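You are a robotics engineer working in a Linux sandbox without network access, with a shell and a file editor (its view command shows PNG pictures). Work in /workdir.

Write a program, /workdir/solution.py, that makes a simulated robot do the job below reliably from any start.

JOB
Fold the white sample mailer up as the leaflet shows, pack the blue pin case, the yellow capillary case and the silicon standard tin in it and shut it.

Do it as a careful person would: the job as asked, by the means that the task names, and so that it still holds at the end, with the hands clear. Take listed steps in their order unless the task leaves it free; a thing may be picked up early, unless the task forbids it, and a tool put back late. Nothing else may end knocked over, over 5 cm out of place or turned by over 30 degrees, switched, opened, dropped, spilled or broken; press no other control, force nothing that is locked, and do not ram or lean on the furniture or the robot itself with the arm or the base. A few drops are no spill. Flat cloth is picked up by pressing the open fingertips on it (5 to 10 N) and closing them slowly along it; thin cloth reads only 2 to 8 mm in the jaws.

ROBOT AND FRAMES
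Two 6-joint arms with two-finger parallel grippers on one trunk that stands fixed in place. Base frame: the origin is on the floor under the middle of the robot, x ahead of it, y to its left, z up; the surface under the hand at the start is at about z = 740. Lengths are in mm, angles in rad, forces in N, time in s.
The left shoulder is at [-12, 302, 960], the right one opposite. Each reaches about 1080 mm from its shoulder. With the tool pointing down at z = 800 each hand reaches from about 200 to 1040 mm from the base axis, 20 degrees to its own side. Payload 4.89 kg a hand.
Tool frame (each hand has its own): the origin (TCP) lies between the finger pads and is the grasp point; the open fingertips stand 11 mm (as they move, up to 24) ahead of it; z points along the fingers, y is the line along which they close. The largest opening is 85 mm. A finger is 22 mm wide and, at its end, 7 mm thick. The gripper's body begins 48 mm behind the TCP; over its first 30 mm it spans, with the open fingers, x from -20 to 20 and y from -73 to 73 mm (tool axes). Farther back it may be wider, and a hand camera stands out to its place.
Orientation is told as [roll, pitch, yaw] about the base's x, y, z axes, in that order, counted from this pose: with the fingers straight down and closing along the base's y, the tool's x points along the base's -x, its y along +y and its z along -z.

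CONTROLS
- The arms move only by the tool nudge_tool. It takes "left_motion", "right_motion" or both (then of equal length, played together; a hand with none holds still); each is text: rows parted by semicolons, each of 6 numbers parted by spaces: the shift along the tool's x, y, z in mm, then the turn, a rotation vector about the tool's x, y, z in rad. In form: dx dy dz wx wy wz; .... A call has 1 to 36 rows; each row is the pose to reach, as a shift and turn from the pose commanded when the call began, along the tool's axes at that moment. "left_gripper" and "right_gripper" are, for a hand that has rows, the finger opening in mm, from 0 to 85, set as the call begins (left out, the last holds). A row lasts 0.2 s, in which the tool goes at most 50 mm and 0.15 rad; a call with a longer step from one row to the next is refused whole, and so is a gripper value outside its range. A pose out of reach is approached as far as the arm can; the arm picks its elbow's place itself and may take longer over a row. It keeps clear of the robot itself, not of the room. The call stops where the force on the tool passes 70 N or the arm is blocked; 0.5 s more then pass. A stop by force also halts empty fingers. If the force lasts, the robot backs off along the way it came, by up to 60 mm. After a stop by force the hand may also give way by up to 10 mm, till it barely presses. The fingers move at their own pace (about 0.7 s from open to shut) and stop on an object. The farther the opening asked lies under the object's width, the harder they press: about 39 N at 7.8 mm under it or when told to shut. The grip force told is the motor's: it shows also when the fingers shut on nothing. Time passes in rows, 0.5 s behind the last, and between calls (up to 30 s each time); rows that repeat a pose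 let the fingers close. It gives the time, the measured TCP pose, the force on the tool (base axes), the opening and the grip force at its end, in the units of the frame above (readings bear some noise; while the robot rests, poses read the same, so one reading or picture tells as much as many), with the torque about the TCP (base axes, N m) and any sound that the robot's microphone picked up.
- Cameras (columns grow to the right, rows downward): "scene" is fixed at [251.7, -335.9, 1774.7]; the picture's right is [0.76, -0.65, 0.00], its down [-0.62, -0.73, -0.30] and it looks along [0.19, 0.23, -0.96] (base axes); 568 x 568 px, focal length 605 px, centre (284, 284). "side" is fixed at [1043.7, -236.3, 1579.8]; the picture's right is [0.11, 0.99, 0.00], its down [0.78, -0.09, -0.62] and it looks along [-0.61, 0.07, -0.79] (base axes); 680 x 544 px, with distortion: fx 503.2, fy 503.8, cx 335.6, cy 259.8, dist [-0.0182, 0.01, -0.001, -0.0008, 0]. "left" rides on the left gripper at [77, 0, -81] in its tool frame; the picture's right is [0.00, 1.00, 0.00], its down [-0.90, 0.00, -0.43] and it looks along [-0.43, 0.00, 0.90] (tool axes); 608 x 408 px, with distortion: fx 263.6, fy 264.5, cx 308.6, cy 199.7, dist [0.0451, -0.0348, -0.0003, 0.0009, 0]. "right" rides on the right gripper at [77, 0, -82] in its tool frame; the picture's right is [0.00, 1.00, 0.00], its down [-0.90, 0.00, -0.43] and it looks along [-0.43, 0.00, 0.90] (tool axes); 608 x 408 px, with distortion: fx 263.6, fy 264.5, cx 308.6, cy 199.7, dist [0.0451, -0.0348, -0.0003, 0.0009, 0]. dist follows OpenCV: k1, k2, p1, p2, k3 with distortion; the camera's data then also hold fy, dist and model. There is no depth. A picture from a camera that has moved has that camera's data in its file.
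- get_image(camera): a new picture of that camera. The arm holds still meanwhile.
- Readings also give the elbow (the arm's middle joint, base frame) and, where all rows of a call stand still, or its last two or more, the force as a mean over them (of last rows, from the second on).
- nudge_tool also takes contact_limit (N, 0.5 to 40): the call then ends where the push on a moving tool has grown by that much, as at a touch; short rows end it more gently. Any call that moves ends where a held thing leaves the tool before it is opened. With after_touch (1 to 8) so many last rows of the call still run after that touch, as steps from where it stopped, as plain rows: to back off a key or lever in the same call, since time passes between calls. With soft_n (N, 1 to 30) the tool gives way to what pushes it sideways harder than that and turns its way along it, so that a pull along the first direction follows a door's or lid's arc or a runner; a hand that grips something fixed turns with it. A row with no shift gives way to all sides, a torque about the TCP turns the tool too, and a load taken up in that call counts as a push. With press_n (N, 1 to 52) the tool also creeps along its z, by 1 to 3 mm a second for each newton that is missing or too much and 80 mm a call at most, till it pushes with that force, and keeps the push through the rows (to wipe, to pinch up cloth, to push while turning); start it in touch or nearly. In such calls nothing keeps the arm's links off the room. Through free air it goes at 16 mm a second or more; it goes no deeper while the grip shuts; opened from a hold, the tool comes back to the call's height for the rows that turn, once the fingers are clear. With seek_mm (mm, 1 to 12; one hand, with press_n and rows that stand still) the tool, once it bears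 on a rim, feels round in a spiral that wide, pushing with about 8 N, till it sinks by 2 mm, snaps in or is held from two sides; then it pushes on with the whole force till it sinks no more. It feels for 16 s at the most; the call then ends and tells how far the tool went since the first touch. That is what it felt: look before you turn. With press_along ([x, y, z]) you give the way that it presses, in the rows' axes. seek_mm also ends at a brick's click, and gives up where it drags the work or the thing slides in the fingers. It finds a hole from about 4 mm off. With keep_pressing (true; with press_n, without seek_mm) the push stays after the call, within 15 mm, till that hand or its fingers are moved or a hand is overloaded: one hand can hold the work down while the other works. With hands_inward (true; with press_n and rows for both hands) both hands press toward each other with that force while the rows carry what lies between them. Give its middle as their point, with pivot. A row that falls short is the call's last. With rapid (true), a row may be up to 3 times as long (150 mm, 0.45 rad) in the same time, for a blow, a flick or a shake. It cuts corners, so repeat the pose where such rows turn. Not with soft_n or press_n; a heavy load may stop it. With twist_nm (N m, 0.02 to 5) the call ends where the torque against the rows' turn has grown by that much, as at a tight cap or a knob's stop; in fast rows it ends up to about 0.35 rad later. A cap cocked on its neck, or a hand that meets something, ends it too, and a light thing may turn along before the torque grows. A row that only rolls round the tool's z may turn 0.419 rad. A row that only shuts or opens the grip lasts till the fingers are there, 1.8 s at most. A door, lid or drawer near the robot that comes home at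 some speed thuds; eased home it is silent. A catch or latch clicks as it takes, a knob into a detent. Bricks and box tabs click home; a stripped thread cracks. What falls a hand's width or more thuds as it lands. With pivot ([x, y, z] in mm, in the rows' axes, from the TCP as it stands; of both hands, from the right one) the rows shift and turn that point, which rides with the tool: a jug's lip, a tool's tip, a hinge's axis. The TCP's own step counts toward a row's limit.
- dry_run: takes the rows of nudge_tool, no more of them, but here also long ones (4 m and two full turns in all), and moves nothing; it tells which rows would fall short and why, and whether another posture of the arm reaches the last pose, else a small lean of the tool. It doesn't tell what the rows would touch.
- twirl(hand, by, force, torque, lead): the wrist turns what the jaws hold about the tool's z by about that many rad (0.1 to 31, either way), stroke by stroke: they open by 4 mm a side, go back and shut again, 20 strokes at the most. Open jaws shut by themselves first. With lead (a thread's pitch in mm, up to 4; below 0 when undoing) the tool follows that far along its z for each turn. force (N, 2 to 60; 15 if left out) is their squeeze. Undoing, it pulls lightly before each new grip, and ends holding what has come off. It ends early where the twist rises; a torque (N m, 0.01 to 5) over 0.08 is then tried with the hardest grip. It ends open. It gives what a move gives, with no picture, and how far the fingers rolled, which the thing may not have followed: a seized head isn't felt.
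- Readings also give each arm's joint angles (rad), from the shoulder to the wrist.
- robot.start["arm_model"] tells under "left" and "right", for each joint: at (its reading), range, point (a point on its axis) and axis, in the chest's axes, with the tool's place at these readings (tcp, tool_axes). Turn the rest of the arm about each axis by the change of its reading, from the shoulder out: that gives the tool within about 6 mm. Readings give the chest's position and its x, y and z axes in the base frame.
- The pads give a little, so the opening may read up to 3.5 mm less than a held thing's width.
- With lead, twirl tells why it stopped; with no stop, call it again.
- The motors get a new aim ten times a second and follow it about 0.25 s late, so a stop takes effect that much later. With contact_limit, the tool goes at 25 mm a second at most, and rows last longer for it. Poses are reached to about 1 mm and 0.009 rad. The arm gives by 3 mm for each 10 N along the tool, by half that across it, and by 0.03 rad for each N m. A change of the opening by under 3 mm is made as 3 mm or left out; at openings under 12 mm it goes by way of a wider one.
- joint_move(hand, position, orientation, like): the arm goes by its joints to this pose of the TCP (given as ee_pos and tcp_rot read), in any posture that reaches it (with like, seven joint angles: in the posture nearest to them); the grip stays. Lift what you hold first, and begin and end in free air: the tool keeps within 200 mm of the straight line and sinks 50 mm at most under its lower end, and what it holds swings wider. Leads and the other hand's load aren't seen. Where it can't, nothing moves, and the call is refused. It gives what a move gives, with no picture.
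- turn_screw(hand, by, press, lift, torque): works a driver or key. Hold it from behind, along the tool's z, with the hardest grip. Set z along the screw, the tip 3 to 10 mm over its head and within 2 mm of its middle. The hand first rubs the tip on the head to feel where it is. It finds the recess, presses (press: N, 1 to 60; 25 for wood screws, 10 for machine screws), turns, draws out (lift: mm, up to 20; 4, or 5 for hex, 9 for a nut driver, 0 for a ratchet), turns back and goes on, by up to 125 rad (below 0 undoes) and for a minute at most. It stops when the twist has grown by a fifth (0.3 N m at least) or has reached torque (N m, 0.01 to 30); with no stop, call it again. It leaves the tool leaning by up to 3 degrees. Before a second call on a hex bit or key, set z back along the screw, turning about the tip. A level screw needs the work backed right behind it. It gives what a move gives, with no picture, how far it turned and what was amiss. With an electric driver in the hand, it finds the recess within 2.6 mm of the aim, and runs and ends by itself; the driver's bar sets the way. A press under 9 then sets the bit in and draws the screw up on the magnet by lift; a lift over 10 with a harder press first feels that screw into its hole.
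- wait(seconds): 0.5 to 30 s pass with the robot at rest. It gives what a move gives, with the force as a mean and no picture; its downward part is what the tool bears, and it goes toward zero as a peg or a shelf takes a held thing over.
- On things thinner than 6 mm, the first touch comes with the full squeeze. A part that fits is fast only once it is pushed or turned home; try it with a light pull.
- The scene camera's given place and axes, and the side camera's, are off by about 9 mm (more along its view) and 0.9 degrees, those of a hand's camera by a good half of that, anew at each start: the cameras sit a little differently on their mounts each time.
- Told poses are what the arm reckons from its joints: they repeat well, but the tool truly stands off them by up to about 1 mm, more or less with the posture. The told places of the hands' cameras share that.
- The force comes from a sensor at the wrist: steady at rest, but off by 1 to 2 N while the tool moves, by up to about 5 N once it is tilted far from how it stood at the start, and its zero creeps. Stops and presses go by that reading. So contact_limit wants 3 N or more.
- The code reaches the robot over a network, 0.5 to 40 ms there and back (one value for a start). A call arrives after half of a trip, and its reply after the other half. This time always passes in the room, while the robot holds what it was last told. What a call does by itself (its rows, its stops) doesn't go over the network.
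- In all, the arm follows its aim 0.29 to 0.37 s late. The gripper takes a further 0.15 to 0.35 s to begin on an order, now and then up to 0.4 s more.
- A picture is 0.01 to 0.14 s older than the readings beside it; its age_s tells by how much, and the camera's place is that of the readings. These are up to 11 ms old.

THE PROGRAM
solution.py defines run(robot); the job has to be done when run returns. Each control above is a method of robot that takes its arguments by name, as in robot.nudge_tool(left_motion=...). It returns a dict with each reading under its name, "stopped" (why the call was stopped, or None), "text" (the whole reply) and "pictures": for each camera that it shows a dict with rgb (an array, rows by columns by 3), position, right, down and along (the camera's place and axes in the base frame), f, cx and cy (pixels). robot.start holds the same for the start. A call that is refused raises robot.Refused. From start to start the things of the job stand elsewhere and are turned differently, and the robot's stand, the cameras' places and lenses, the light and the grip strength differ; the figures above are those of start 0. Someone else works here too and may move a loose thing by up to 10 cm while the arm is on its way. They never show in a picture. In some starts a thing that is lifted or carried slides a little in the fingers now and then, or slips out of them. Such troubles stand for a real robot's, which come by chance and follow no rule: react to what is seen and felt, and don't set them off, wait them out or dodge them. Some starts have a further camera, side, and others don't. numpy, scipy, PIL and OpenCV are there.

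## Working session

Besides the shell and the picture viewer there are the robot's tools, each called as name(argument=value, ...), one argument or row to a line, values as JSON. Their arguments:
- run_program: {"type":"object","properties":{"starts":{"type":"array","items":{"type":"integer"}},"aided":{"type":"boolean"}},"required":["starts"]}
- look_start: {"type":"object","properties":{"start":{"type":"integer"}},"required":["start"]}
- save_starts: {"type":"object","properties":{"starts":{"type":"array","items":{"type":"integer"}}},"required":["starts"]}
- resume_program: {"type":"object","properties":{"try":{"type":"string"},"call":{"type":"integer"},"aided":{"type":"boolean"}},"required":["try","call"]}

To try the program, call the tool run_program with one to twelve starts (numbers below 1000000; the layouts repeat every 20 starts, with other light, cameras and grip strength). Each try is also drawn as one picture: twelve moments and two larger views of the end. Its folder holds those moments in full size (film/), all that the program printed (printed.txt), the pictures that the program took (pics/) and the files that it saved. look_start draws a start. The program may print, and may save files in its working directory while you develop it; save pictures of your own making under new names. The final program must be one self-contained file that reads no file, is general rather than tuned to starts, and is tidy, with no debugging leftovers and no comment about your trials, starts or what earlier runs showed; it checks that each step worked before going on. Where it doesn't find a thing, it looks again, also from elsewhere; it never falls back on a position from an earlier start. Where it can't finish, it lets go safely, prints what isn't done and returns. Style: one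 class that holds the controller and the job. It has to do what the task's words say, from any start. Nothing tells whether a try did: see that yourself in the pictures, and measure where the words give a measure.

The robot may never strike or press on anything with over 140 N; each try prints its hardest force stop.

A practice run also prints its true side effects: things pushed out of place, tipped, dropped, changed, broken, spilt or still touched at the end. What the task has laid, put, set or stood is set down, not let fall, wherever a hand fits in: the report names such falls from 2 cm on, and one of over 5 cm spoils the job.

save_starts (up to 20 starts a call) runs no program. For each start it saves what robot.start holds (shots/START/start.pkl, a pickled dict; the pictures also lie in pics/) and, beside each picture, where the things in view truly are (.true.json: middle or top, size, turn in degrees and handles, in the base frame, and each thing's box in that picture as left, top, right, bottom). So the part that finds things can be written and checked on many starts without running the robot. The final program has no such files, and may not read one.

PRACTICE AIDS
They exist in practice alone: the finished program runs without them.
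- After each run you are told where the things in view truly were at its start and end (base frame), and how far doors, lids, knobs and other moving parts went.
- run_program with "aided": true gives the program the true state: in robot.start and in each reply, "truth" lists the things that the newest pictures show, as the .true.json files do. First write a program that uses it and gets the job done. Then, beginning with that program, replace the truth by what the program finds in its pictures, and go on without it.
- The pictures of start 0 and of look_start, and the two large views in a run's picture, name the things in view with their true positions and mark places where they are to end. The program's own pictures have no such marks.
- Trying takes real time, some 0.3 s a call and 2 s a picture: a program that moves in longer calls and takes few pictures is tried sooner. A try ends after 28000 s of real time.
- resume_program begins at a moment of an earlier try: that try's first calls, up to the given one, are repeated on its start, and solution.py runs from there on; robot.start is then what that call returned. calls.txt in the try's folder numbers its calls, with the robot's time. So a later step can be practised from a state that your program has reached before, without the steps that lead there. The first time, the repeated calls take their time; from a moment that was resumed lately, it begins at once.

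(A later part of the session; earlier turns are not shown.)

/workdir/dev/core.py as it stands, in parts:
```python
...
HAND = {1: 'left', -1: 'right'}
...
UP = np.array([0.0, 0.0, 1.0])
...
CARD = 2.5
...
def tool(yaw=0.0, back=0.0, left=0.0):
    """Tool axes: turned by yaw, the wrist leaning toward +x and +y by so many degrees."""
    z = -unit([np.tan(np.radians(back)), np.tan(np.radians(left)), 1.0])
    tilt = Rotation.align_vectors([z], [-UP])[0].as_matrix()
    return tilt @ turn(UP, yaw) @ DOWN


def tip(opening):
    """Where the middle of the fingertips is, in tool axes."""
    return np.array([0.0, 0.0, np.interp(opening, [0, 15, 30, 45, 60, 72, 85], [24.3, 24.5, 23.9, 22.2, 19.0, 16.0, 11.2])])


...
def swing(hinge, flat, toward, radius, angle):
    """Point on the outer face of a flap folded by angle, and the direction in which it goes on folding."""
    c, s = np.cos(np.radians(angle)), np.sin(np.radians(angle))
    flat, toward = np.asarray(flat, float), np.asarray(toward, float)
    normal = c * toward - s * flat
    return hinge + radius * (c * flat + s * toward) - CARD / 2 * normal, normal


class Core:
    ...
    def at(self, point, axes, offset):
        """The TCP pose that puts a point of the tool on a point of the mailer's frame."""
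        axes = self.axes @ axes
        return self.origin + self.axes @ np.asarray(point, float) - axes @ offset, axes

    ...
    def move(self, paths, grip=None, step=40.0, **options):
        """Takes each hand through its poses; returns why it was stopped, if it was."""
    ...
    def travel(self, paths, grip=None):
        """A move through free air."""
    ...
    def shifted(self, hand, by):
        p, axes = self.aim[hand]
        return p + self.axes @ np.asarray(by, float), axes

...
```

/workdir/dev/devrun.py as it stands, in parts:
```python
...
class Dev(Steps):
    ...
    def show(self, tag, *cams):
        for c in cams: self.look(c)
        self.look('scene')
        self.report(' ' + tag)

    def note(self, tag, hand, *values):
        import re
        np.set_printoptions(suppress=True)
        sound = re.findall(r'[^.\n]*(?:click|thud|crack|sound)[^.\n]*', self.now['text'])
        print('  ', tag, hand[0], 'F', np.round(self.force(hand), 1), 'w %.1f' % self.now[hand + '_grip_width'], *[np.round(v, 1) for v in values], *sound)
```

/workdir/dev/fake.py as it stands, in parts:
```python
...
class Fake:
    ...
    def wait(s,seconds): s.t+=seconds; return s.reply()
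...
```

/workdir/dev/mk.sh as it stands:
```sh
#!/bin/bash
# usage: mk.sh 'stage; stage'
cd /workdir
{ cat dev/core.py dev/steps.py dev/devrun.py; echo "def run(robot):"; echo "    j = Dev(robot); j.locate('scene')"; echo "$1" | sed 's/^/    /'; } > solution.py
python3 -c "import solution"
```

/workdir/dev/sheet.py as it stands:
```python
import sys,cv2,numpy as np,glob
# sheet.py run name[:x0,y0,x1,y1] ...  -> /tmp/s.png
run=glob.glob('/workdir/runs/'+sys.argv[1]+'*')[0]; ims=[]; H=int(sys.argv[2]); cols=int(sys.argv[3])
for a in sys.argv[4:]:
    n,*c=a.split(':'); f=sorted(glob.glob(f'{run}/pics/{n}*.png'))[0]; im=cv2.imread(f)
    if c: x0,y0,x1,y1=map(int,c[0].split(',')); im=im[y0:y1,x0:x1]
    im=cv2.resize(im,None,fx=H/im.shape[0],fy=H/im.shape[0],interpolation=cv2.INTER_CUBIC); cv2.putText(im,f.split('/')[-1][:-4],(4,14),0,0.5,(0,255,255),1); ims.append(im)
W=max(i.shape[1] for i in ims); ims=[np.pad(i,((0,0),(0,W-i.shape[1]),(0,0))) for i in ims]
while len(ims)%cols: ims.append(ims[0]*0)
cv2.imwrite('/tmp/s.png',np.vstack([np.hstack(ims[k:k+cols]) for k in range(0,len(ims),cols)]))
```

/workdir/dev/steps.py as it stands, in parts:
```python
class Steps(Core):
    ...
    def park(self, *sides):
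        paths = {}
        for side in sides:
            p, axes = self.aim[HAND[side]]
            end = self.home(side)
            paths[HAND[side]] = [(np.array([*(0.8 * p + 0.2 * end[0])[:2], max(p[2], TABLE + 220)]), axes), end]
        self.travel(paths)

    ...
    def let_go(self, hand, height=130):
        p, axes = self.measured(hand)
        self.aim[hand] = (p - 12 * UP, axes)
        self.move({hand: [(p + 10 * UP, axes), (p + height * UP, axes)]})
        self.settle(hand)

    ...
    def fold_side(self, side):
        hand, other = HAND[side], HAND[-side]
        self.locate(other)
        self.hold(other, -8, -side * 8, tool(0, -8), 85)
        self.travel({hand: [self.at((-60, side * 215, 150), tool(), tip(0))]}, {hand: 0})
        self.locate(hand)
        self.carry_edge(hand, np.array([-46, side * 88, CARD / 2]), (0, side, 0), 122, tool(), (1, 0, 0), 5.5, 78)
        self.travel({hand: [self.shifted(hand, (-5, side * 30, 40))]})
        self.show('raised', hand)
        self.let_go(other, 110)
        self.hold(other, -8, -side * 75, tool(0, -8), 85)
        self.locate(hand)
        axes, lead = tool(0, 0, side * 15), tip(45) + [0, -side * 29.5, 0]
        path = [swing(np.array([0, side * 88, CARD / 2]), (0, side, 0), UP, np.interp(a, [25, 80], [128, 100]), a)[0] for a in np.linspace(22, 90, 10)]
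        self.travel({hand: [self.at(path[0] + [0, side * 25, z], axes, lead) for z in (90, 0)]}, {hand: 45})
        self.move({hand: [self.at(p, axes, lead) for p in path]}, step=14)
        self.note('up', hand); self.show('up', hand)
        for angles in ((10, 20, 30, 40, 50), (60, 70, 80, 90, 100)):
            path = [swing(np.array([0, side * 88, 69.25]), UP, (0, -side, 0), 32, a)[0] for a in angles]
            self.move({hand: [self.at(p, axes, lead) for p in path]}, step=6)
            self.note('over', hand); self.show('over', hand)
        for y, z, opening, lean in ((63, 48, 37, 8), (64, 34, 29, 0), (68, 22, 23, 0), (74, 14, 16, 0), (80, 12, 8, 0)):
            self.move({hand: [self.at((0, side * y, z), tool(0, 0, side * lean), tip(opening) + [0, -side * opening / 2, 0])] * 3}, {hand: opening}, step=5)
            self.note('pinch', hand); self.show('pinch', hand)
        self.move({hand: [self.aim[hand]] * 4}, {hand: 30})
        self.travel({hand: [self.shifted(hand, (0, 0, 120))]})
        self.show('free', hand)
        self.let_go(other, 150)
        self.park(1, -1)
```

View /tmp/a.png

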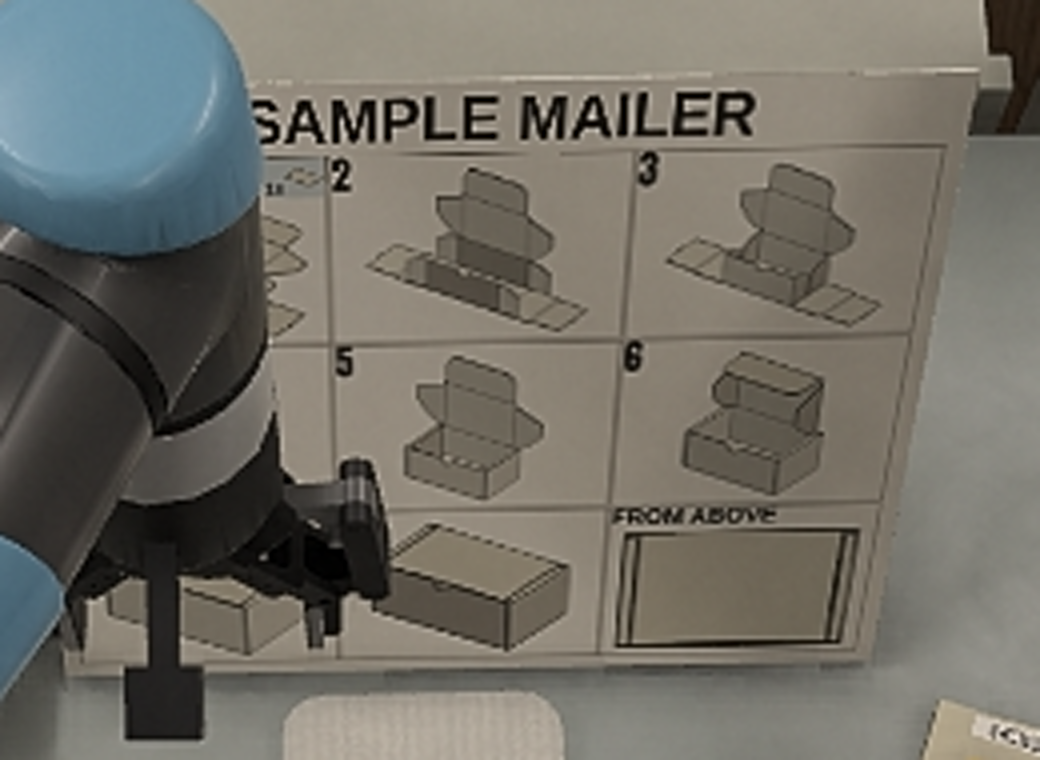

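View /tmp/s.png

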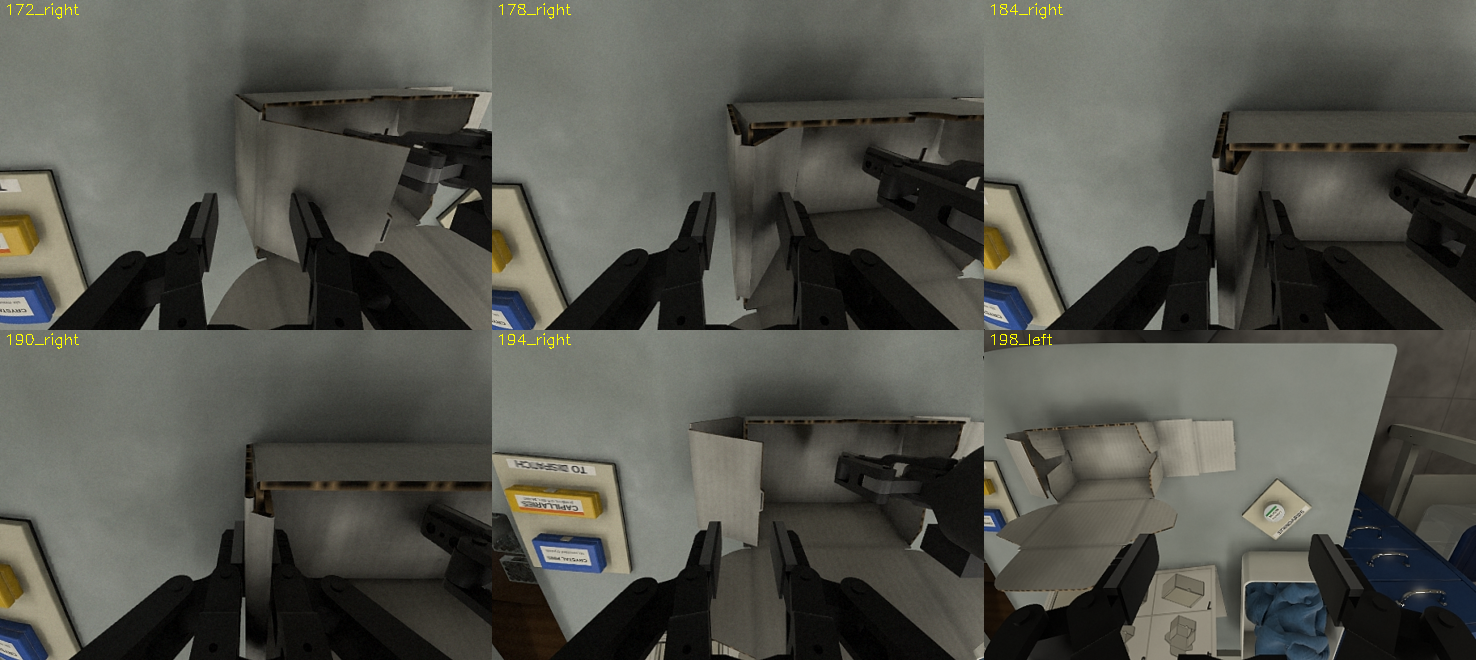

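```bash
cd /workdir; python3 - <<'E'
s=open('dev/steps.py').read()
i=s.index("        axes, lead = tool(0, 0, side * 15), tip(45)")
s=s[:i]+'''        self.roll(side)
        self.let_go(other, 150)
        self.park(1, -1)

    def roll(self, side):
        hand, other = HAND[side], HAND[-side]
        axes, lead = tool(0, 0, side * 15), tip(45) + [0, -side * 29.5, 0]
        path = [swing(np.array([0, side * 88, CARD / 2]), (0, side, 0), UP, np.interp(a, [25, 80], [128, 100]), a)[0] for a in np.linspace(22, 90, 10)]
        self.travel({hand: [self.at(path[0] + [0, side * 25, z], axes, lead) for z in (90, 0)]}, {hand: 45})
        self.move({hand: [self.at(p, axes, lead) for p in path]}, step=14)
        self.note('up', hand)
        for angles in ((10, 20, 30, 45), (60, 75), (90, 100, 115)):
            path = [swing(np.array([0, side * 88, 69.25]), UP, (0, -side, 0), np.interp(a, [30, 45, 75, 115], [30, 19, 19, 26]), a)[0] for a in angles]
            self.move({hand: [self.at(p, tool(0, 0, side * np.interp(a, [75, 115], [15, 8])), lead) for p, a in zip(path, angles)]}, step=6)
            self.note('over', hand); self.show('over', hand)
        for y, z, opening, lean in ((63, 48, 37, 8), (64, 34, 29, 0), (68, 26, 23, 0), (74, 22, 16, 0), (80, 20, 8, 0), (80, 15, 8, 0), (80, 10, 8, 0)):
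            self.move({hand: [self.at((0, side * y, z), tool(0, 0, side * lean), tip(opening) + [0, -side * opening / 2, 0])] * 3}, {hand: opening}, step=5)
            self.note('pinch', hand, self.now[hand + '_grasp_force']); self.show('pinch', hand)
        self.move({hand: [self.aim[hand]] * 4}, {hand: 30})
        self.travel({hand: [self.shifted(hand, (0, 0, 120))]})
        self.show('free', hand)
'''
open('dev/steps.py','w').write(s)
E
dev/mk.sh "j.roll(-1)"
```

```text
(no output)
```

resume_program(
  try="022_start12",
  call=141,
  aided=true,
)

```text
start 12: the program ran to its end; ended at 257 s after 37 calls; force stops 0; side effects: mailer is still touched; mailer left front ear is still touched; mailer left side is still touched; picture: runs/023_start12/film.png
truly, at the start (base frame, mm): white sample mailer middle [466.0, 17.0, 741.0], turned -90.0 degrees; blue pin case middle [616.0, -293.0, 756.0], turned -92.0 degrees; white sample mailer inside top [470.0, 17.0, 743.0], turned -90.0 degrees; yellow capillary case middle [536.0, -290.0, 756.0], turned -92.0 degrees; silicon standard tin middle [590.0, 328.0, 756.0], turned 141.0 degrees; dispatch board middle [571.0, -291.0, 744.0], turned -92.0 degrees; lint-free cloth middle [716.0, -548.0, 851.0], its own corners [[811.0, -612.0, 851.0], [781.0, -458.0, 852.0], [626.0, -486.0, 853.0], [657.0, -640.0, 851.0]], 100% lying open; white sample mailer left lid wing middle [634.0, 120.0, 741.0], turned to 0.0 degrees (shut 90.0, open 0.0); white sample mailer left back ear middle [549.0, 125.0, 741.0], turned to 0.0 degrees (shut 90.0, open 0.0); standards board middle [597.0, 336.0, 744.0], turned 141.0 degrees; white sample mailer right inner wall middle [468.0, -179.0, 741.0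], turned to -0.0 degrees (shut 90.0, open 0.0); white sample mailer left inner wall middle [464.0, 213.0, 741.0], turned to -0.0 degrees (shut 90.0, open 0.0); white sample mailer left wall top middle [465.0, 177.0, 741.0], turned to -0.0 degrees (shut 90.0, open 0.0); white sample mailer left outer wall middle [465.0, 139.0, 741.0], turned to -0.0 degrees (shut 90.0, open 0.0); white sample mailer right wall top middle [468.0, -143.0, 741.0], turned to -0.0 degrees (shut 90.0, open 0.0); white sample mailer lid middle [636.0, 18.0, 741.0], turned to -0.0 degrees (shut 90.0, open 0.0)
truly, at the end (base frame, mm): white sample mailer middle [473.0, 17.0, 741.0], turned -86.0 degrees; blue pin case middle [616.0, -293.0, 756.0], turned -92.0 degrees; white sample mailer inside top [477.0, 17.0, 743.0], turned -86.0 degrees; yellow capillary case middle [536.0, -290.0, 756.0], turned -92.0 degrees; silicon standard tin middle [590.0, 328.0, 756.0], turned 141.0 degrees; white sample mailer left front ear middle [436.0, 103.0, 776.0], turned to 81.1 degrees (shut 90.0, open 0.0); white sample mailer left back ear middle [504.0, 105.0, 778.0], turned to 87.2 degrees (shut 90.0, open 0.0); white sample mailer left outer wall middle [466.0, 139.0, 741.0], turned to -0.0 degrees (shut 90.0, open 0.0); white sample mailer left wall top middle [463.0, 177.0, 741.0], turned to 0.2 degrees (shut 90.0, open 0.0); white sample mailer right inner wall middle [480.0, -101.0, 831.0], turned to 18.1 degrees (shut 90.0, open 0.0); white sample mailer front wall middle [419.0, 14.0, 775.0], turned to 85.9 degrees (shut 90.0, open 0.0); white sample mailer right lid wing middle [556.0, -80.0, 856.0], turned to 1.4 degrees (shut 90.0, open 0.0); white sample mailer back wall middle [532.0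, 21.0, 775.0], turned to 77.0 degrees (shut 90.0, open 0.0); white sample mailer left inner wall middle [461.0, 213.0, 742.0], turned to 0.4 degrees (shut 90.0, open 0.0); white sample mailer lid middle [550.0, 22.0, 857.0], turned to 1.0 degrees (shut 90.0, open 0.0); white sample mailer right wall top middle [481.0, -114.0, 798.0], turned to 43.8 degrees (shut 90.0, open 0.0)
truly, parts that move: white sample mailer left lid wing turns from 90 (shut) to 0 (open) degrees: 0 at the start, 0 to 2.8 on the way, 2.8 at the end; white sample mailer left back ear turns from 90 (shut) to 0 (open) degrees: 0 at the start, -1 to 156.7 on the way, 87.2 at the end; white sample mailer right inner wall turns from 90 (shut) to 0 (open) degrees: -0 at the start, -0 to 36.3 on the way, 18.1 at the end; white sample mailer left inner wall turns from 90 (shut) to 0 (open) degrees: -0 at the start, -0 to 0.4 on the way, 0.4 at the end; white sample mailer left wall top turns from 90 (shut) to 0 (open) degrees: -0 at the start, -0.4 to 0.2 on the way, 0.2 at the end; white sample mailer left outer wall turns from 90 (shut) to 0 (open) degrees: -0 at the start, -0 to 0.1 on the way, -0 at the end; white sample mailer right wall top turns from 90 (shut) to 0 (open) degrees: -0 at the start, -0 to 76.5 on the way, 43.8 at the end; white sample mailer lid turns from 90 (shut) to 0 (open) degrees: -0 at the start, -0 to 1.1 on the way, 1 at the end
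```

```bash
cd /workdir; cat runs/$(ls runs|tail -1)/log.txt
```

```text
loc t=226 [473.0, 17.0, 741.0] -86.0  Bacw=76 Frow=86 lBacEar=87 lFroEar=81 lLidWin=3
   up r F [ 0.7 -0.5  0.5] w 44.4
   over r F [ 1.2 -2.2  4.3] w 44.9
 over t=234 [473.0, 17.0, 741.0] -86.0  Bacw=76 Frow=86 lBacEar=87 lFroEar=81 rBacEar=91 rFroEar=95 rInnw=10 rOutw=91 rwTop=24
   over r F [ 0.6 -1.2  7.5] w 46.5
 over t=235 [473.0, 17.0, 741.0] -86.0  Bacw=76 Frow=86 lBacEar=87 lFroEar=81 rBacEar=92 rFroEar=97 rInnw=6 rOutw=91 rwTop=41
   over r F [ 0.9 -0.1  7.1] w 49.2
 over t=237 [473.0, 17.0, 741.0] -86.0  Bacw=76 Frow=86 lBacEar=87 lFroEar=81 rBacEar=92 rFroEar=93 rInnw=7 rOutw=90 rwTop=51
   pinch r F [ 3.  -2.6  5.4] w 42.3 0.9
 pinch t=238 [473.0, 17.0, 741.0] -86.0  Bacw=76 Frow=86 lBacEar=87 lFroEar=81 rBacEar=95 rFroEar=97 rInnw=16 rOutw=91 rwTop=62
   pinch r F [ 2.2 -2.4  7.3] w 36.1 6.4
 pinch t=240 [473.0, 17.0, 741.0] -86.0  Bacw=76 Frow=86 lBacEar=87 lFroEar=81 rBacEar=96 rFroEar=92 rInnw=32 rOutw=90 rwTop=73
   pinch r F [-0.7 -0.2 12.9] w 36.8 7.2
 pinch t=242 [473.0, 17.0, 741.0] -86.0  Bacw=76 Frow=86 lBacEar=87 lFroEar=81 rBacEar=95 rFroEar=92 rInnw=36 rOutw=89 rwTop=75
   pinch r F [-1.8  1.7 22.8] w 36.8 6.5
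 pinch t=243 [473.0, 17.0, 741.0] -86.0  Bacw=76 Frow=86 lBacEar=87 lFroEar=81 rBacEar=94 rFroEar=92 rInnw=36 rOutw=89 rwTop=76
   pinch r F [-1.9  0.3  4.1] w 36.3 7.3
 pinch t=245 [473.0, 17.0, 741.0] -86.0  Bacw=76 Frow=86 lBacEar=87 lFroEar=81 rBacEar=89 rFroEar=92 rInnw=36 rOutw=88 rwTop=76
   pinch r F [-2.6 -0.6  7.1] w 36.1 6.1
 pinch t=247 [473.0, 17.0, 741.0] -86.0  Bacw=77 Frow=86 lBacEar=87 lFroEar=81 rBacEar=89 rFroEar=92 rInnw=36 rOutw=88 rwTop=76
   pinch r F [-1.7  0.3  8.6] w 36.1 7.0
 pinch t=248 [473.0, 17.0, 741.0] -86.0  Bacw=77 Frow=86 lBacEar=87 lFroEar=81 rBacEar=92 rFroEar=93 rInnw=33 rOutw=88 rwTop=76
STOP stopped in row 3 (right hand): the held thing left the tool; the commanded pose is now the measured one
OFF right 4.9 ['stopped in row 3 (right hand): the held thing left the tool; the commanded pose is now the measured one']
 free t=256 [473.0, 17.0, 741.0] -86.0  Bacw=77 Frow=86 lBacEar=87 lFroEar=81 rInnw=18 rwTop=44
```

```bash
cd /workdir; ls runs/023_start12/pics | grep right.png | tail -12 | tr '\n' ' '; python3 dev/sheet.py 023 330 3 $(ls runs/023_start12/pics | grep right.png | tail -11 | head -6 | cut -c1-9 | sed 's/$/:150,60,550,400/')
```

```text
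172_right.png 177_right.png 180_right.png 183_right.png 186_right.png 189_right.png 192_right.png 195_right.png 198_right.png 201_right.png 204_right.png 208_right.png 
```

View /tmp/s.png

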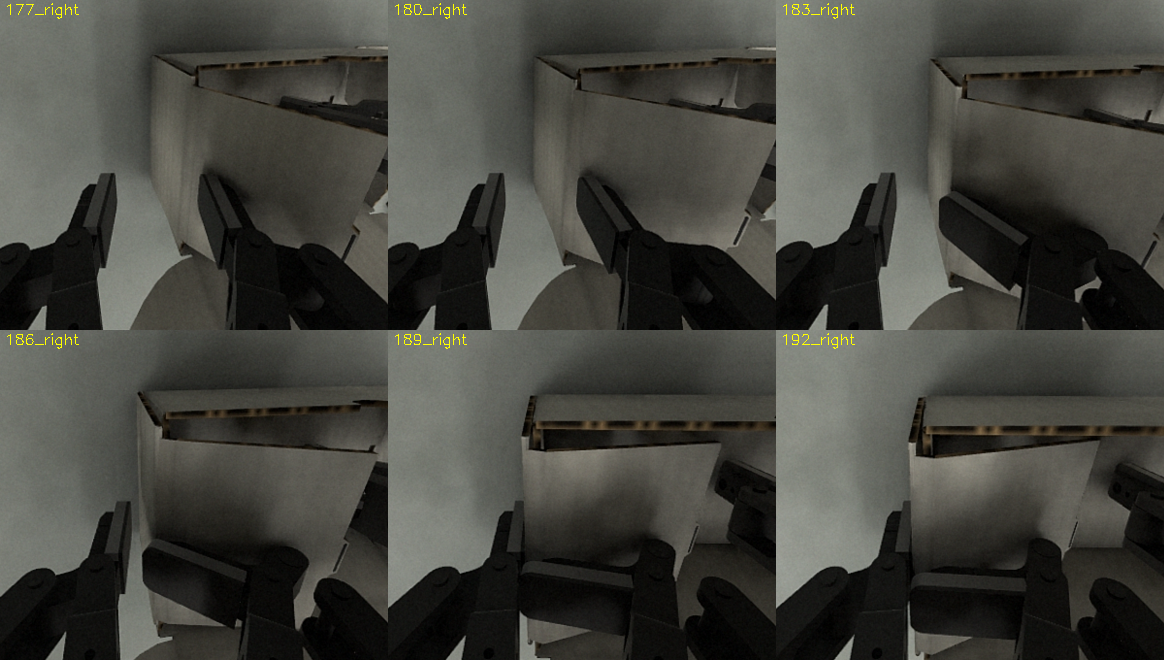

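```bash
cd /workdir; python3 - <<'E'
s=open('dev/steps.py').read()
s=s.replace("((10, 20, 30, 45), (60, 75), (90, 100, 115)):","((10, 20, 30, 40, 50, 60, 70, 80, 90, 100),):").replace("np.interp(a, [30, 45, 75, 115], [30, 19, 19, 26])","32").replace("np.interp(a, [75, 115], [15, 8])","15")
open('dev/steps.py','w').write(s)
E
dev/mk.sh "j.roll(-1)"
```

```text
(no output)
```

resume_program(
  try="022_start12",
  call=141,
  aided=true,
)

```text
start 12: the program ran to its end; ended at 248 s after 31 calls; force stops 0; side effects: mailer is still touched; mailer left front ear is still touched; mailer left side is still touched; picture: runs/024_start12/film.png
truly, at the start (base frame, mm): white sample mailer middle [466.0, 17.0, 741.0], turned -90.0 degrees; blue pin case middle [616.0, -293.0, 756.0], turned -92.0 degrees; white sample mailer inside top [470.0, 17.0, 743.0], turned -90.0 degrees; yellow capillary case middle [536.0, -290.0, 756.0], turned -92.0 degrees; silicon standard tin middle [590.0, 328.0, 756.0], turned 141.0 degrees; dispatch board middle [571.0, -291.0, 744.0], turned -92.0 degrees; lint-free cloth middle [716.0, -548.0, 851.0], its own corners [[811.0, -612.0, 851.0], [781.0, -458.0, 852.0], [626.0, -486.0, 853.0], [657.0, -640.0, 851.0]], 100% lying open; white sample mailer left lid wing middle [634.0, 120.0, 741.0], turned to 0.0 degrees (shut 90.0, open 0.0); white sample mailer left back ear middle [549.0, 125.0, 741.0], turned to 0.0 degrees (shut 90.0, open 0.0); standards board middle [597.0, 336.0, 744.0], turned 141.0 degrees; white sample mailer right inner wall middle [468.0, -179.0, 741.0], turned to -0.0 degrees (shut 90.0, open 0.0); white sample mailer left inner wall middle [464.0, 213.0, 741.0], turned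 to -0.0 degrees (shut 90.0, open 0.0); white sample mailer left wall top middle [465.0, 177.0, 741.0], turned to -0.0 degrees (shut 90.0, open 0.0); white sample mailer left outer wall middle [465.0, 139.0, 741.0], turned to -0.0 degrees (shut 90.0, open 0.0); white sample mailer right wall top middle [468.0, -143.0, 741.0], turned to -0.0 degrees (shut 90.0, open 0.0); white sample mailer lid middle [636.0, 18.0, 741.0], turned to -0.0 degrees (shut 90.0, open 0.0)
truly, at the end (base frame, mm): white sample mailer middle [473.0, 17.0, 741.0], turned -86.0 degrees; blue pin case middle [616.0, -293.0, 756.0], turned -92.0 degrees; white sample mailer inside top [477.0, 17.0, 743.0], turned -86.0 degrees; yellow capillary case middle [536.0, -290.0, 756.0], turned -92.0 degrees; silicon standard tin middle [590.0, 328.0, 756.0], turned 141.0 degrees; white sample mailer left front ear middle [436.0, 103.0, 776.0], turned to 81.1 degrees (shut 90.0, open 0.0); white sample mailer left back ear middle [504.0, 105.0, 778.0], turned to 87.2 degrees (shut 90.0, open 0.0); white sample mailer left outer wall middle [466.0, 139.0, 741.0], turned to -0.0 degrees (shut 90.0, open 0.0); white sample mailer right inner wall middle [479.0, -84.0, 815.0], turned to 69.0 degrees (shut 90.0, open 0.0); white sample mailer left wall top middle [463.0, 177.0, 741.0], turned to 0.2 degrees (shut 90.0, open 0.0); white sample mailer right lid wing middle [556.0, -80.0, 856.0], turned to 1.4 degrees (shut 90.0, open 0.0); white sample mailer front wall middle [419.0, 14.0, 775.0], turned to 85.8 degrees (shut 90.0, open 0.0); white sample mailer back wall middle [532.0, 21.0, 775.0], turned to 77.1 degrees (shut 90.0, open 0.0); white sample mailer right wall top middle [481.0, -114.0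, 798.0], turned to 35.2 degrees (shut 90.0, open 0.0); white sample mailer lid middle [550.0, 22.0, 857.0], turned to 1.0 degrees (shut 90.0, open 0.0); white sample mailer right back ear middle [515.0, -67.0, 778.0], turned to 85.4 degrees (shut 90.0, open 0.0)
truly, parts that move: white sample mailer left lid wing turns from 90 (shut) to 0 (open) degrees: 0 at the start, 0 to 2.8 on the way, 2.8 at the end; white sample mailer left back ear turns from 90 (shut) to 0 (open) degrees: 0 at the start, 0 to 87.2 on the way, 87.2 at the end; white sample mailer right inner wall turns from 90 (shut) to 0 (open) degrees: -0 at the start, -0 to 121 on the way, 69 at the end; white sample mailer left inner wall turns from 90 (shut) to 0 (open) degrees: -0 at the start, -0 to 0.4 on the way, 0.4 at the end; white sample mailer left wall top turns from 90 (shut) to 0 (open) degrees: -0 at the start, -0 to 0.2 on the way, 0.2 at the end; white sample mailer left outer wall turns from 90 (shut) to 0 (open) degrees: -0 at the start, -0 to -0 on the way, -0 at the end; white sample mailer right wall top turns from 90 (shut) to 0 (open) degrees: -0 at the start, -0 to 69.4 on the way, 35.2 at the end; white sample mailer lid turns from 90 (shut) to 0 (open) degrees: -0 at the start, -0 to 1 on the way, 1 at the end
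```

```bash
cd /workdir; cat runs/$(ls runs|tail -1)/log.txt
```

```text
loc t=226 [473.0, 17.0, 741.0] -86.0  Bacw=76 Frow=86 lBacEar=87 lFroEar=81 lLidWin=3
   up r F [ 0.9 -0.6  0.5] w 44.4
   over r F [ 1.  -0.3  3.5] w 44.9
 over t=235 [473.0, 17.0, 741.0] -86.0  Bacw=76 Frow=86 lBacEar=87 lFroEar=81 rBacEar=92 rFroEar=92 rInnw=65 rOutw=90 rwTop=52
   pinch r F [1.3 1.  2.3] w 37.3 0.8
 pinch t=236 [473.0, 17.0, 741.0] -86.0  Frow=86 lBacEar=87 lFroEar=81 rBacEar=89 rFroEar=92 rInnw=72 rOutw=88 rwTop=69
   pinch r F [0.5 0.8 2.7] w 29.7 0.5
 pinch t=238 [473.0, 17.0, 741.0] -86.0  Frow=86 lBacEar=87 lFroEar=81 rBacEar=89 rFroEar=91 rInnw=89 rOutw=89 rwTop=66
   pinch r F [0.6 1.8 2.7] w 23.7 1.2
 pinch t=239 [473.0, 17.0, 741.0] -86.0  Bacw=76 Frow=86 lBacEar=87 lFroEar=81 rBacEar=89 rFroEar=90 rInnw=100 rOutw=89 rwTop=64
   pinch r F [0.2 3.8 5. ] w 16.8 2.7
 pinch t=240 [473.0, 17.0, 741.0] -86.0  Bacw=76 Frow=86 lBacEar=87 lFroEar=81 rBacEar=89 rFroEar=89 rInnw=108 rOutw=90 rwTop=62
   pinch r F [ 1.7 -0.2  1.2] w 10.8 13.0
 pinch t=242 [473.0, 17.0, 741.0] -86.0  Bacw=76 Frow=86 lBacEar=87 lFroEar=81 rBacEar=90 rFroEar=90 rInnw=116 rOutw=90 rwTop=63
   pinch r F [-1.7 -2.8 10.1] w 9.9 7.7
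 pinch t=243 [473.0, 17.0, 741.0] -86.0  Bacw=77 Frow=86 lBacEar=87 lFroEar=81 rBacEar=90 rFroEar=90 rInnw=121 rOutw=90 rwTop=58
   pinch r F [ 1.7 -1.8 10.6] w 9.9 7.9
 pinch t=244 [473.0, 17.0, 741.0] -86.0  Bacw=77 Frow=86 lBacEar=87 lFroEar=81 rBacEar=90 rFroEar=90 rInnw=121 rOutw=90 rwTop=58
 free t=248 [473.0, 17.0, 741.0] -86.0  Bacw=77 Frow=86 lBacEar=87 lFroEar=81 rBacEar=85 rInnw=69 rwTop=35
```

```bash
cd /workdir; tail -32 runs/024_start12/calls.txt | tr '\n' ';'; cat > /tmp/x.txt <<'E'
side=-1; hand='right'
def go(y,z,opening,ask):
    j.move({hand: [j.at((0, side * y, z), tool(), tip(opening) + [0, -side * opening / 2, 0])] * 3}, {hand: ask}, step=2)
    j.note('pinch', hand, j.now[hand + '_grasp_force']); j.show('pinch', hand)
go(80,26,9,9)
go(80,26,9,5)
go(80,23,9,5)
go(80,20,9,5)
go(80,17,9,5)
go(80,17,9,0)
go(80,14,9,0)
go(80,11,9,0)
j.move({hand: [j.aim[hand]] * 4}, {hand: 30})
j.travel({hand: [j.shifted(hand, (0, 0, 120))]})
j.show('free', hand)
E
dev/mk.sh "$(cat /tmp/x.txt)"
```

```text
141 226.0 s get_image;142 226.0 s get_image;143 227.8 s nudge_tool;144 232.0 s nudge_tool;145 234.6 s nudge_tool;146 234.6 s get_image;147 234.6 s get_image;148 236.2 s nudge_tool;149 236.2 s get_image;150 236.2 s get_image;151 237.8 s nudge_tool;152 237.8 s get_image;153 237.9 s get_image;154 239.3 s nudge_tool;155 239.3 s get_image;156 239.3 s get_image;157 240.5 s nudge_tool;158 240.5 s get_image;159 240.5 s get_image;160 241.8 s nudge_tool;161 241.8 s get_image;162 241.9 s get_image;163 243.2 s nudge_tool;164 243.3 s get_image;165 243.3 s get_image;166 244.5 s nudge_tool;167 244.5 s get_image;168 244.5 s get_image;169 246.7 s nudge_tool;170 247.9 s nudge_tool;171 247.9 s get_image;172 247.9 s get_image;
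```

resume_program(
  try="024_start12",
  call=159,
  aided=true,
)

```text
start 12: the program ran to its end; ended at 257 s after 29 calls; force stops 0; side effects: mailer is still touched; mailer left front ear is still touched; mailer left side is still touched; picture: runs/025_start12/film.png
truly, at the start (base frame, mm): white sample mailer middle [466.0, 17.0, 741.0], turned -90.0 degrees; blue pin case middle [616.0, -293.0, 756.0], turned -92.0 degrees; white sample mailer inside top [470.0, 17.0, 743.0], turned -90.0 degrees; yellow capillary case middle [536.0, -290.0, 756.0], turned -92.0 degrees; silicon standard tin middle [590.0, 328.0, 756.0], turned 141.0 degrees; dispatch board middle [571.0, -291.0, 744.0], turned -92.0 degrees; lint-free cloth middle [716.0, -548.0, 851.0], its own corners [[811.0, -612.0, 851.0], [781.0, -458.0, 852.0], [626.0, -486.0, 853.0], [657.0, -640.0, 851.0]], 100% lying open; white sample mailer left lid wing middle [634.0, 120.0, 741.0], turned to 0.0 degrees (shut 90.0, open 0.0); white sample mailer left back ear middle [549.0, 125.0, 741.0], turned to 0.0 degrees (shut 90.0, open 0.0); standards board middle [597.0, 336.0, 744.0], turned 141.0 degrees; white sample mailer right inner wall middle [468.0, -179.0, 741.0], turned to -0.0 degrees (shut 90.0, open 0.0); white sample mailer left inner wall middle [464.0, 213.0, 741.0], turned to -0.0 degrees (shut 90.0, open 0.0); white sample mailer left wall top middle [465.0, 177.0, 741.0], turned to -0.0 degrees (shut 90.0, open 0.0); white sample mailer left outer wall middle [465.0, 139.0, 741.0], turned to -0.0 degrees (shut 90.0, open 0.0); white sample mailer right wall top middle [468.0, -143.0, 741.0], turned to -0.0 degrees (shut 90.0, open 0.0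); white sample mailer lid middle [636.0, 18.0, 741.0], turned to -0.0 degrees (shut 90.0, open 0.0)
truly, at the end (base frame, mm): white sample mailer middle [473.0, 17.0, 741.0], turned -86.0 degrees; blue pin case middle [616.0, -293.0, 756.0], turned -92.0 degrees; white sample mailer inside top [477.0, 17.0, 743.0], turned -86.0 degrees; yellow capillary case middle [536.0, -290.0, 756.0], turned -92.0 degrees; silicon standard tin middle [590.0, 328.0, 756.0], turned 141.0 degrees; white sample mailer left front ear middle [436.0, 103.0, 776.0], turned to 81.0 degrees (shut 90.0, open 0.0); white sample mailer left back ear middle [504.0, 105.0, 778.0], turned to 87.2 degrees (shut 90.0, open 0.0); white sample mailer left outer wall middle [466.0, 139.0, 741.0], turned to -0.0 degrees (shut 90.0, open 0.0); white sample mailer right inner wall middle [480.0, -83.0, 814.0], turned to 71.7 degrees (shut 90.0, open 0.0); white sample mailer right lid wing middle [554.0, -80.0, 857.0], turned to 1.4 degrees (shut 90.0, open 0.0); white sample mailer left wall top middle [463.0, 176.0, 741.0], turned to 0.2 degrees (shut 90.0, open 0.0); white sample mailer front wall middle [420.0, 14.0, 775.0], turned to 85.9 degrees (shut 90.0, open 0.0); white sample mailer back wall middle [532.0, 21.0, 775.0], turned to 77.9 degrees (shut 90.0, open 0.0); white sample mailer right wall top middle [482.0, -114.0, 798.0], turned to 34.5 degrees (shut 90.0, open 0.0); white sample mailer lid middle [549.0, 22.0, 857.0], turned to 1.0 degrees (shut 90.0, open 0.0); white sample mailer left inner wall middle [461.0, 213.0, 742.0], turned to 0.4 degrees (shut 90.0, open 0.0)
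truly, parts that move: white sample mailer left lid wing turns from 90 (shut) to 0 (open) degrees: 0 at the start, 0 to 2.8 on the way, 2.8 at the end; white sample mailer left back ear turns from 90 (shut) to 0 (open) degrees: 0 at the start, 0 to 87.2 on the way, 87.2 at the end; white sample mailer right inner wall turns from 90 (shut) to 0 (open) degrees: -0 at the start, -0 to 122.1 on the way, 71.7 at the end; white sample mailer left inner wall turns from 90 (shut) to 0 (open) degrees: -0 at the start, -0 to 0.4 on the way, 0.4 at the end; white sample mailer left wall top turns from 90 (shut) to 0 (open) degrees: -0 at the start, -0 to 0.2 on the way, 0.2 at the end; white sample mailer left outer wall turns from 90 (shut) to 0 (open) degrees: -0 at the start, -0 to 0.1 on the way, -0 at the end; white sample mailer right wall top turns from 90 (shut) to 0 (open) degrees: -0 at the start, -0 to 69.4 on the way, 34.5 at the end; white sample mailer lid turns from 90 (shut) to 0 (open) degrees: -0 at the start, -0 to 1 on the way, 1 at the end
```

```bash
cd /workdir; cat runs/$(ls runs|tail -1)/log.txt
```

```text
loc t=240 [473.0, 17.0, 741.0] -86.0  Bacw=76 Frow=86 lBacEar=87 lFroEar=81 rBacEar=89 rFroEar=89 rInnw=108 rOutw=90 rwTop=62
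   pinch r F [-0.5  3.8  0.1] w 11.3 6.8
 pinch t=243 [473.0, 17.0, 741.0] -86.0  Bacw=77 Frow=86 lBacEar=87 lFroEar=81 rBacEar=90 rFroEar=90 rInnw=122 rOutw=90 rwTop=55
   pinch r F [-0.3  1.  -5.1] w 9.2 21.5
 pinch t=245 [473.0, 17.0, 742.0] -86.0  Bacw=77 Frow=86 lBacEar=87 lFroEar=81 rBacEar=90 rFroEar=90 rInnw=122 rOutw=90 rwTop=57
   pinch r F [1.8 0.6 2.2] w 9.2 21.6
 pinch t=246 [473.0, 17.0, 741.0] -86.0  Bacw=77 Frow=86 lBacEar=87 lFroEar=81 rBacEar=90 rFroEar=90 rInnw=122 rOutw=90 rwTop=58
   pinch r F [ 0.3 -0.6  9.9] w 9.2 22.0
 pinch t=248 [473.0, 17.0, 741.0] -86.0  Bacw=77 Frow=86 lBacEar=87 lFroEar=81 rBacEar=90 rFroEar=90 rInnw=121 rOutw=90 rwTop=58
   pinch r F [-1.3 -1.5 17.2] w 9.2 21.8
 pinch t=249 [473.0, 17.0, 741.0] -86.0  Bacw=77 Frow=86 lBacEar=87 lFroEar=81 rBacEar=90 rFroEar=90 rInnw=121 rOutw=90 rwTop=59
   pinch r F [-1.3 -1.6 17.2] w 9.2 21.9
 pinch t=250 [473.0, 17.0, 741.0] -86.0  Bacw=78 Frow=86 lBacEar=87 lFroEar=81 rBacEar=90 rFroEar=90 rInnw=121 rOutw=90 rwTop=59
   pinch r F [-3.4 -3.  24.8] w 9.2 21.6
 pinch t=252 [473.0, 17.0, 741.0] -86.0  Bacw=78 Frow=86 lBacEar=87 lFroEar=81 rBacEar=90 rFroEar=90 rInnw=120 rOutw=90 rwTop=60
   pinch r F [-3.5 -3.9 26.5] w 9.2 22.3
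 pinch t=253 [473.0, 17.0, 741.0] -86.0  Bacw=78 Frow=86 lBacEar=87 lFroEar=81 rBacEar=90 rFroEar=90 rInnw=120 rOutw=90 rwTop=60
 free t=257 [473.0, 17.0, 741.0] -86.0  Bacw=78 Frow=86 lBacEar=87 lFroEar=81 rInnw=72 rwTop=34
```

```bash
cd /workdir; python3 - <<'E'
s=open('dev/steps.py').read()
i=s.index("    def roll(self, side):")
s=s[:i]+'''    def crease_wall_top(self, side):
        hand = HAND[side]
        way = [(88 + r * np.cos(a), r * np.sin(a), 20) for r, a in zip((130, 125, 115, 105, 96), np.radians((20, 35, 50, 62, 74)))]
        way += [(98, 87, 20), (90, 87, 16), (80, 85, 10), (73, 78, 4), (71, 70, 0), (71, 63, 0), (71, 57, 0)]
        poses = [self.at((0, side * y, z), tool(0, 0, side * lean), tip(0)) for y, z, lean in way]
        self.travel({hand: [self.at((0, side * 240, z), tool(0, 0, side * 20), tip(0)) for z in (130, 45)]}, {hand: 0})
        self.move({hand: poses[:6]}, step=14)
        self.note('up', hand); self.show('up', hand)
        for k in (8, 9, 10, 11):
            self.move({hand: poses[max(6, k if k > 8 else 0):k + 1]}, step=5)
            self.note('top', hand); self.show('top', hand)
        self.wait(2)
        self.move({hand: poses[-2:1:-1]}, step=10)
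        self.travel({hand: [self.shifted(hand, (0, side * 10, 50))]})
        self.show('free', hand)

    def roll(self, side):
        hand, other = HAND[side], HAND[-side]
        axes, lead = tool(0, 0, side * 15), tip(45) + [0, -side * 29.5, 0]
        way = [(150, 75), (125, 82), (100, 85), (78, 81), (62, 73), (56, 64)]
        self.travel({hand: [self.at((0, side * 155, z), axes, lead) for z in (140, 75)]}, {hand: 45})
        self.move({hand: [self.at((0, side * y, z), axes, lead) for y, z in way]}, step=8)
        self.note('over', hand); self.show('over', hand)
        for y, z, opening, lean in ((63, 48, 37, 8), (64, 34, 29, 0), (68, 26, 23, 0), (74, 20, 16, 0), (78, 16, 12, 0), (80, 12, 8, 0)):
            self.move({hand: [self.at((0, side * y, z), tool(0, 0, side * lean), tip(opening) + [0, -side * opening / 2, 0])] * 3}, {hand: opening}, step=5)
            self.note('pinch', hand, self.now[hand + '_grasp_force']); self.show('pinch', hand)
        self.move({hand: [self.aim[hand]] * 4}, {hand: 30})
        self.travel({hand: [self.shifted(hand, (0, 0, 120))]})
        self.show('free', hand)
'''
open('dev/steps.py','w').write(s)
E
dev/mk.sh "j.crease_wall_top(-1); j.roll(-1)"
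```

```text
(no output)
```

resume_program(
  try="022_start12",
  call=141,
  aided=true,
)

```text
start 12: the program ran to its end; ended at 262 s after 48 calls; force stops 0; side effects: mailer is still touched; mailer left front ear is still touched; mailer left side is still touched; picture: runs/026_start12/film.png
truly, at the start (base frame, mm): white sample mailer middle [466.0, 17.0, 741.0], turned -90.0 degrees; blue pin case middle [616.0, -293.0, 756.0], turned -92.0 degrees; white sample mailer inside top [470.0, 17.0, 743.0], turned -90.0 degrees; yellow capillary case middle [536.0, -290.0, 756.0], turned -92.0 degrees; silicon standard tin middle [590.0, 328.0, 756.0], turned 141.0 degrees; dispatch board middle [571.0, -291.0, 744.0], turned -92.0 degrees; lint-free cloth middle [716.0, -548.0, 851.0], its own corners [[811.0, -612.0, 851.0], [781.0, -458.0, 852.0], [626.0, -486.0, 853.0], [657.0, -640.0, 851.0]], 100% lying open; white sample mailer left lid wing middle [634.0, 120.0, 741.0], turned to 0.0 degrees (shut 90.0, open 0.0); white sample mailer left back ear middle [549.0, 125.0, 741.0], turned to 0.0 degrees (shut 90.0, open 0.0); standards board middle [597.0, 336.0, 744.0], turned 141.0 degrees; white sample mailer right inner wall middle [468.0, -179.0, 741.0], turned to -0.0 degrees (shut 90.0, open 0.0); white sample mailer left inner wall middle [464.0, 213.0, 741.0], turned to -0.0 degrees (shut 90.0, open 0.0); white sample mailer left wall top middle [465.0, 177.0, 741.0], turned to -0.0 degrees (shut 90.0, open 0.0); white sample mailer left outer wall middle [465.0, 139.0, 741.0], turned to -0.0 degrees (shut 90.0, open 0.0); white sample mailer right wall top middle [468.0, -143.0, 741.0], turned to -0.0 degrees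 (shut 90.0, open 0.0); white sample mailer lid middle [636.0, 18.0, 741.0], turned to -0.0 degrees (shut 90.0, open 0.0)
truly, at the end (base frame, mm): white sample mailer middle [473.0, 17.0, 741.0], turned -86.0 degrees; blue pin case middle [616.0, -293.0, 756.0], turned -92.0 degrees; white sample mailer inside top [477.0, 17.0, 743.0], turned -86.0 degrees; yellow capillary case middle [536.0, -290.0, 756.0], turned -92.0 degrees; silicon standard tin middle [590.0, 328.0, 756.0], turned 141.0 degrees; white sample mailer left front ear middle [436.0, 103.0, 776.0], turned to 81.0 degrees (shut 90.0, open 0.0); white sample mailer left back ear middle [504.0, 105.0, 778.0], turned to 87.2 degrees (shut 90.0, open 0.0); white sample mailer left outer wall middle [466.0, 139.0, 741.0], turned to -0.0 degrees (shut 90.0, open 0.0); white sample mailer right inner wall middle [479.0, -83.0, 814.0], turned to 67.8 degrees (shut 90.0, open 0.0); white sample mailer right lid wing middle [555.0, -80.0, 856.0], turned to 1.4 degrees (shut 90.0, open 0.0); white sample mailer left wall top middle [463.0, 177.0, 741.0], turned to 0.2 degrees (shut 90.0, open 0.0); white sample mailer front wall middle [419.0, 14.0, 775.0], turned to 85.8 degrees (shut 90.0, open 0.0); white sample mailer back wall middle [532.0, 21.0, 775.0], turned to 77.5 degrees (shut 90.0, open 0.0); white sample mailer right wall top middle [481.0, -114.0, 798.0], turned to 38.4 degrees (shut 90.0, open 0.0); white sample mailer lid middle [549.0, 22.0, 857.0], turned to 1.0 degrees (shut 90.0, open 0.0); white sample mailer left inner wall middle [461.0, 213.0, 742.0], turned to 0.4 degrees (shut 90.0, open 0.0)
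truly, parts that move: white sample mailer left lid wing turns from 90 (shut) to 0 (open) degrees: 0 at the start, 0 to 2.8 on the way, 2.7 at the end; white sample mailer left back ear turns from 90 (shut) to 0 (open) degrees: 0 at the start, 0 to 87.2 on the way, 87.2 at the end; white sample mailer right inner wall turns from 90 (shut) to 0 (open) degrees: -0 at the start, -0 to 120.6 on the way, 67.8 at the end; white sample mailer left inner wall turns from 90 (shut) to 0 (open) degrees: -0 at the start, -0 to 0.4 on the way, 0.4 at the end; white sample mailer left wall top turns from 90 (shut) to 0 (open) degrees: -0 at the start, -0 to 0.2 on the way, 0.2 at the end; white sample mailer left outer wall turns from 90 (shut) to 0 (open) degrees: -0 at the start, -0 to -0 on the way, -0 at the end; white sample mailer right wall top turns from 90 (shut) to 0 (open) degrees: -0 at the start, -0 to 72.3 on the way, 38.4 at the end; white sample mailer lid turns from 90 (shut) to 0 (open) degrees: -0 at the start, -0 to 1 on the way, 1 at the end
```

```bash
cd /workdir; cat runs/$(ls runs|tail -1)/log.txt
```

```text
loc t=226 [473.0, 17.0, 741.0] -86.0  Bacw=76 Frow=86 lBacEar=87 lFroEar=81 lLidWin=3
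   up r F [-3.3 -1.7 16.8] w 0.0
 up t=231 [473.0, 17.0, 741.0] -86.0  Frow=86 lBacEar=87 lFroEar=81 rBacEar=89 rFroEar=89 rOutw=89 rwTop=2
   top r F [ 0.7 -4.2  2.8] w 0.0
 top t=234 [473.0, 17.0, 741.0] -86.0  Bacw=76 Frow=86 lBacEar=87 lFroEar=81 rBacEar=96 rFroEar=112 rInnw=11 rOutw=92 rwTop=52
   top r F [-1.2 -2.3  7.6] w 0.0
 top t=235 [473.0, 17.0, 741.0] -86.0  Bacw=76 Frow=86 lBacEar=87 lFroEar=81 rBacEar=97 rFroEar=108 rInnw=20 rOutw=91 rwTop=66
   top r F [-0.9 -2.8 17.4] w 0.0
 top t=236 [473.0, 17.0, 741.0] -86.0  Bacw=76 Frow=86 lBacEar=87 lFroEar=81 rBacEar=99 rFroEar=108 rInnw=33 rOutw=91 rwTop=72
   top r F [-1.3  3.1 19.7] w 0.0
 top t=237 [473.0, 17.0, 741.0] -86.0  Frow=86 lBacEar=87 lFroEar=81 rBacEar=99 rFroEar=104 rInnw=57 rOutw=91 rwTop=72
 free t=244 [473.0, 17.0, 741.0] -86.0  Bacw=76 Frow=86 lBacEar=87 lFroEar=81 lLidWin=3 rInnw=30 rOutw=51 rwTop=39
   over r F [ 1.  -0.5  1.9] w 44.9
 over t=249 [473.0, 17.0, 741.0] -86.0  Bacw=76 Frow=86 lBacEar=87 lFroEar=81 rBacEar=90 rFroEar=92 rInnw=47 rOutw=88 rwTop=70
   pinch r F [1.8 1.7 2. ] w 37.3 1.6
 pinch t=251 [473.0, 17.0, 741.0] -86.0  Frow=86 lBacEar=87 lFroEar=81 rBacEar=89 rFroEar=92 rInnw=70 rOutw=88 rwTop=71
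   pinch r F [0.1 1.8 1.7] w 29.7 1.3
 pinch t=252 [473.0, 17.0, 741.0] -86.0  Frow=86 lBacEar=87 lFroEar=81 rBacEar=89 rFroEar=92 rInnw=86 rOutw=89 rwTop=68
   pinch r F [1.1 1.7 2.3] w 23.7 1.0
 pinch t=254 [473.0, 17.0, 741.0] -86.0  Bacw=77 Frow=86 lBacEar=87 lFroEar=81 rBacEar=89 rFroEar=90 rInnw=97 rOutw=89 rwTop=66
   pinch r F [0.1 1.6 4.4] w 16.8 3.2
 pinch t=255 [473.0, 17.0, 741.0] -86.0  Bacw=77 Frow=86 lBacEar=87 lFroEar=81 rBacEar=89 rFroEar=89 rInnw=107 rOutw=90 rwTop=64
   pinch r F [0.3 3.4 0. ] w 14.7 1.1
 pinch t=257 [473.0, 17.0, 741.0] -86.0  Bacw=77 Frow=86 lBacEar=87 lFroEar=81 rBacEar=90 rFroEar=90 rInnw=118 rOutw=90 rwTop=57
   pinch r F [1.7 1.8 6.8] w 9.7 5.6
 pinch t=258 [473.0, 17.0, 741.0] -86.0  Bacw=77 Frow=86 lBacEar=87 lFroEar=81 rBacEar=90 rFroEar=90 rInnw=120 rOutw=90 rwTop=59
 free t=262 [473.0, 17.0, 741.0] -86.0  Bacw=78 Frow=86 lBacEar=87 lFroEar=81 rInnw=68 rwTop=38
```

```bash
cd /workdir; ls runs/026_start12/pics | grep right.png | tail -15 | tr '\n' ' '; python3 dev/sheet.py 026 330 3 $(ls runs/026_start12/pics | grep right.png | tail -14 | head -6 | cut -c1-9 | sed 's/$/:150,60,550,400/')
```

```text
173_right.png 177_right.png 180_right.png 183_right.png 186_right.png 189_right.png 194_right.png 198_right.png 201_right.png 204_right.png 207_right.png 210_right.png 213_right.png 216_right.png 220_right.png 
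```

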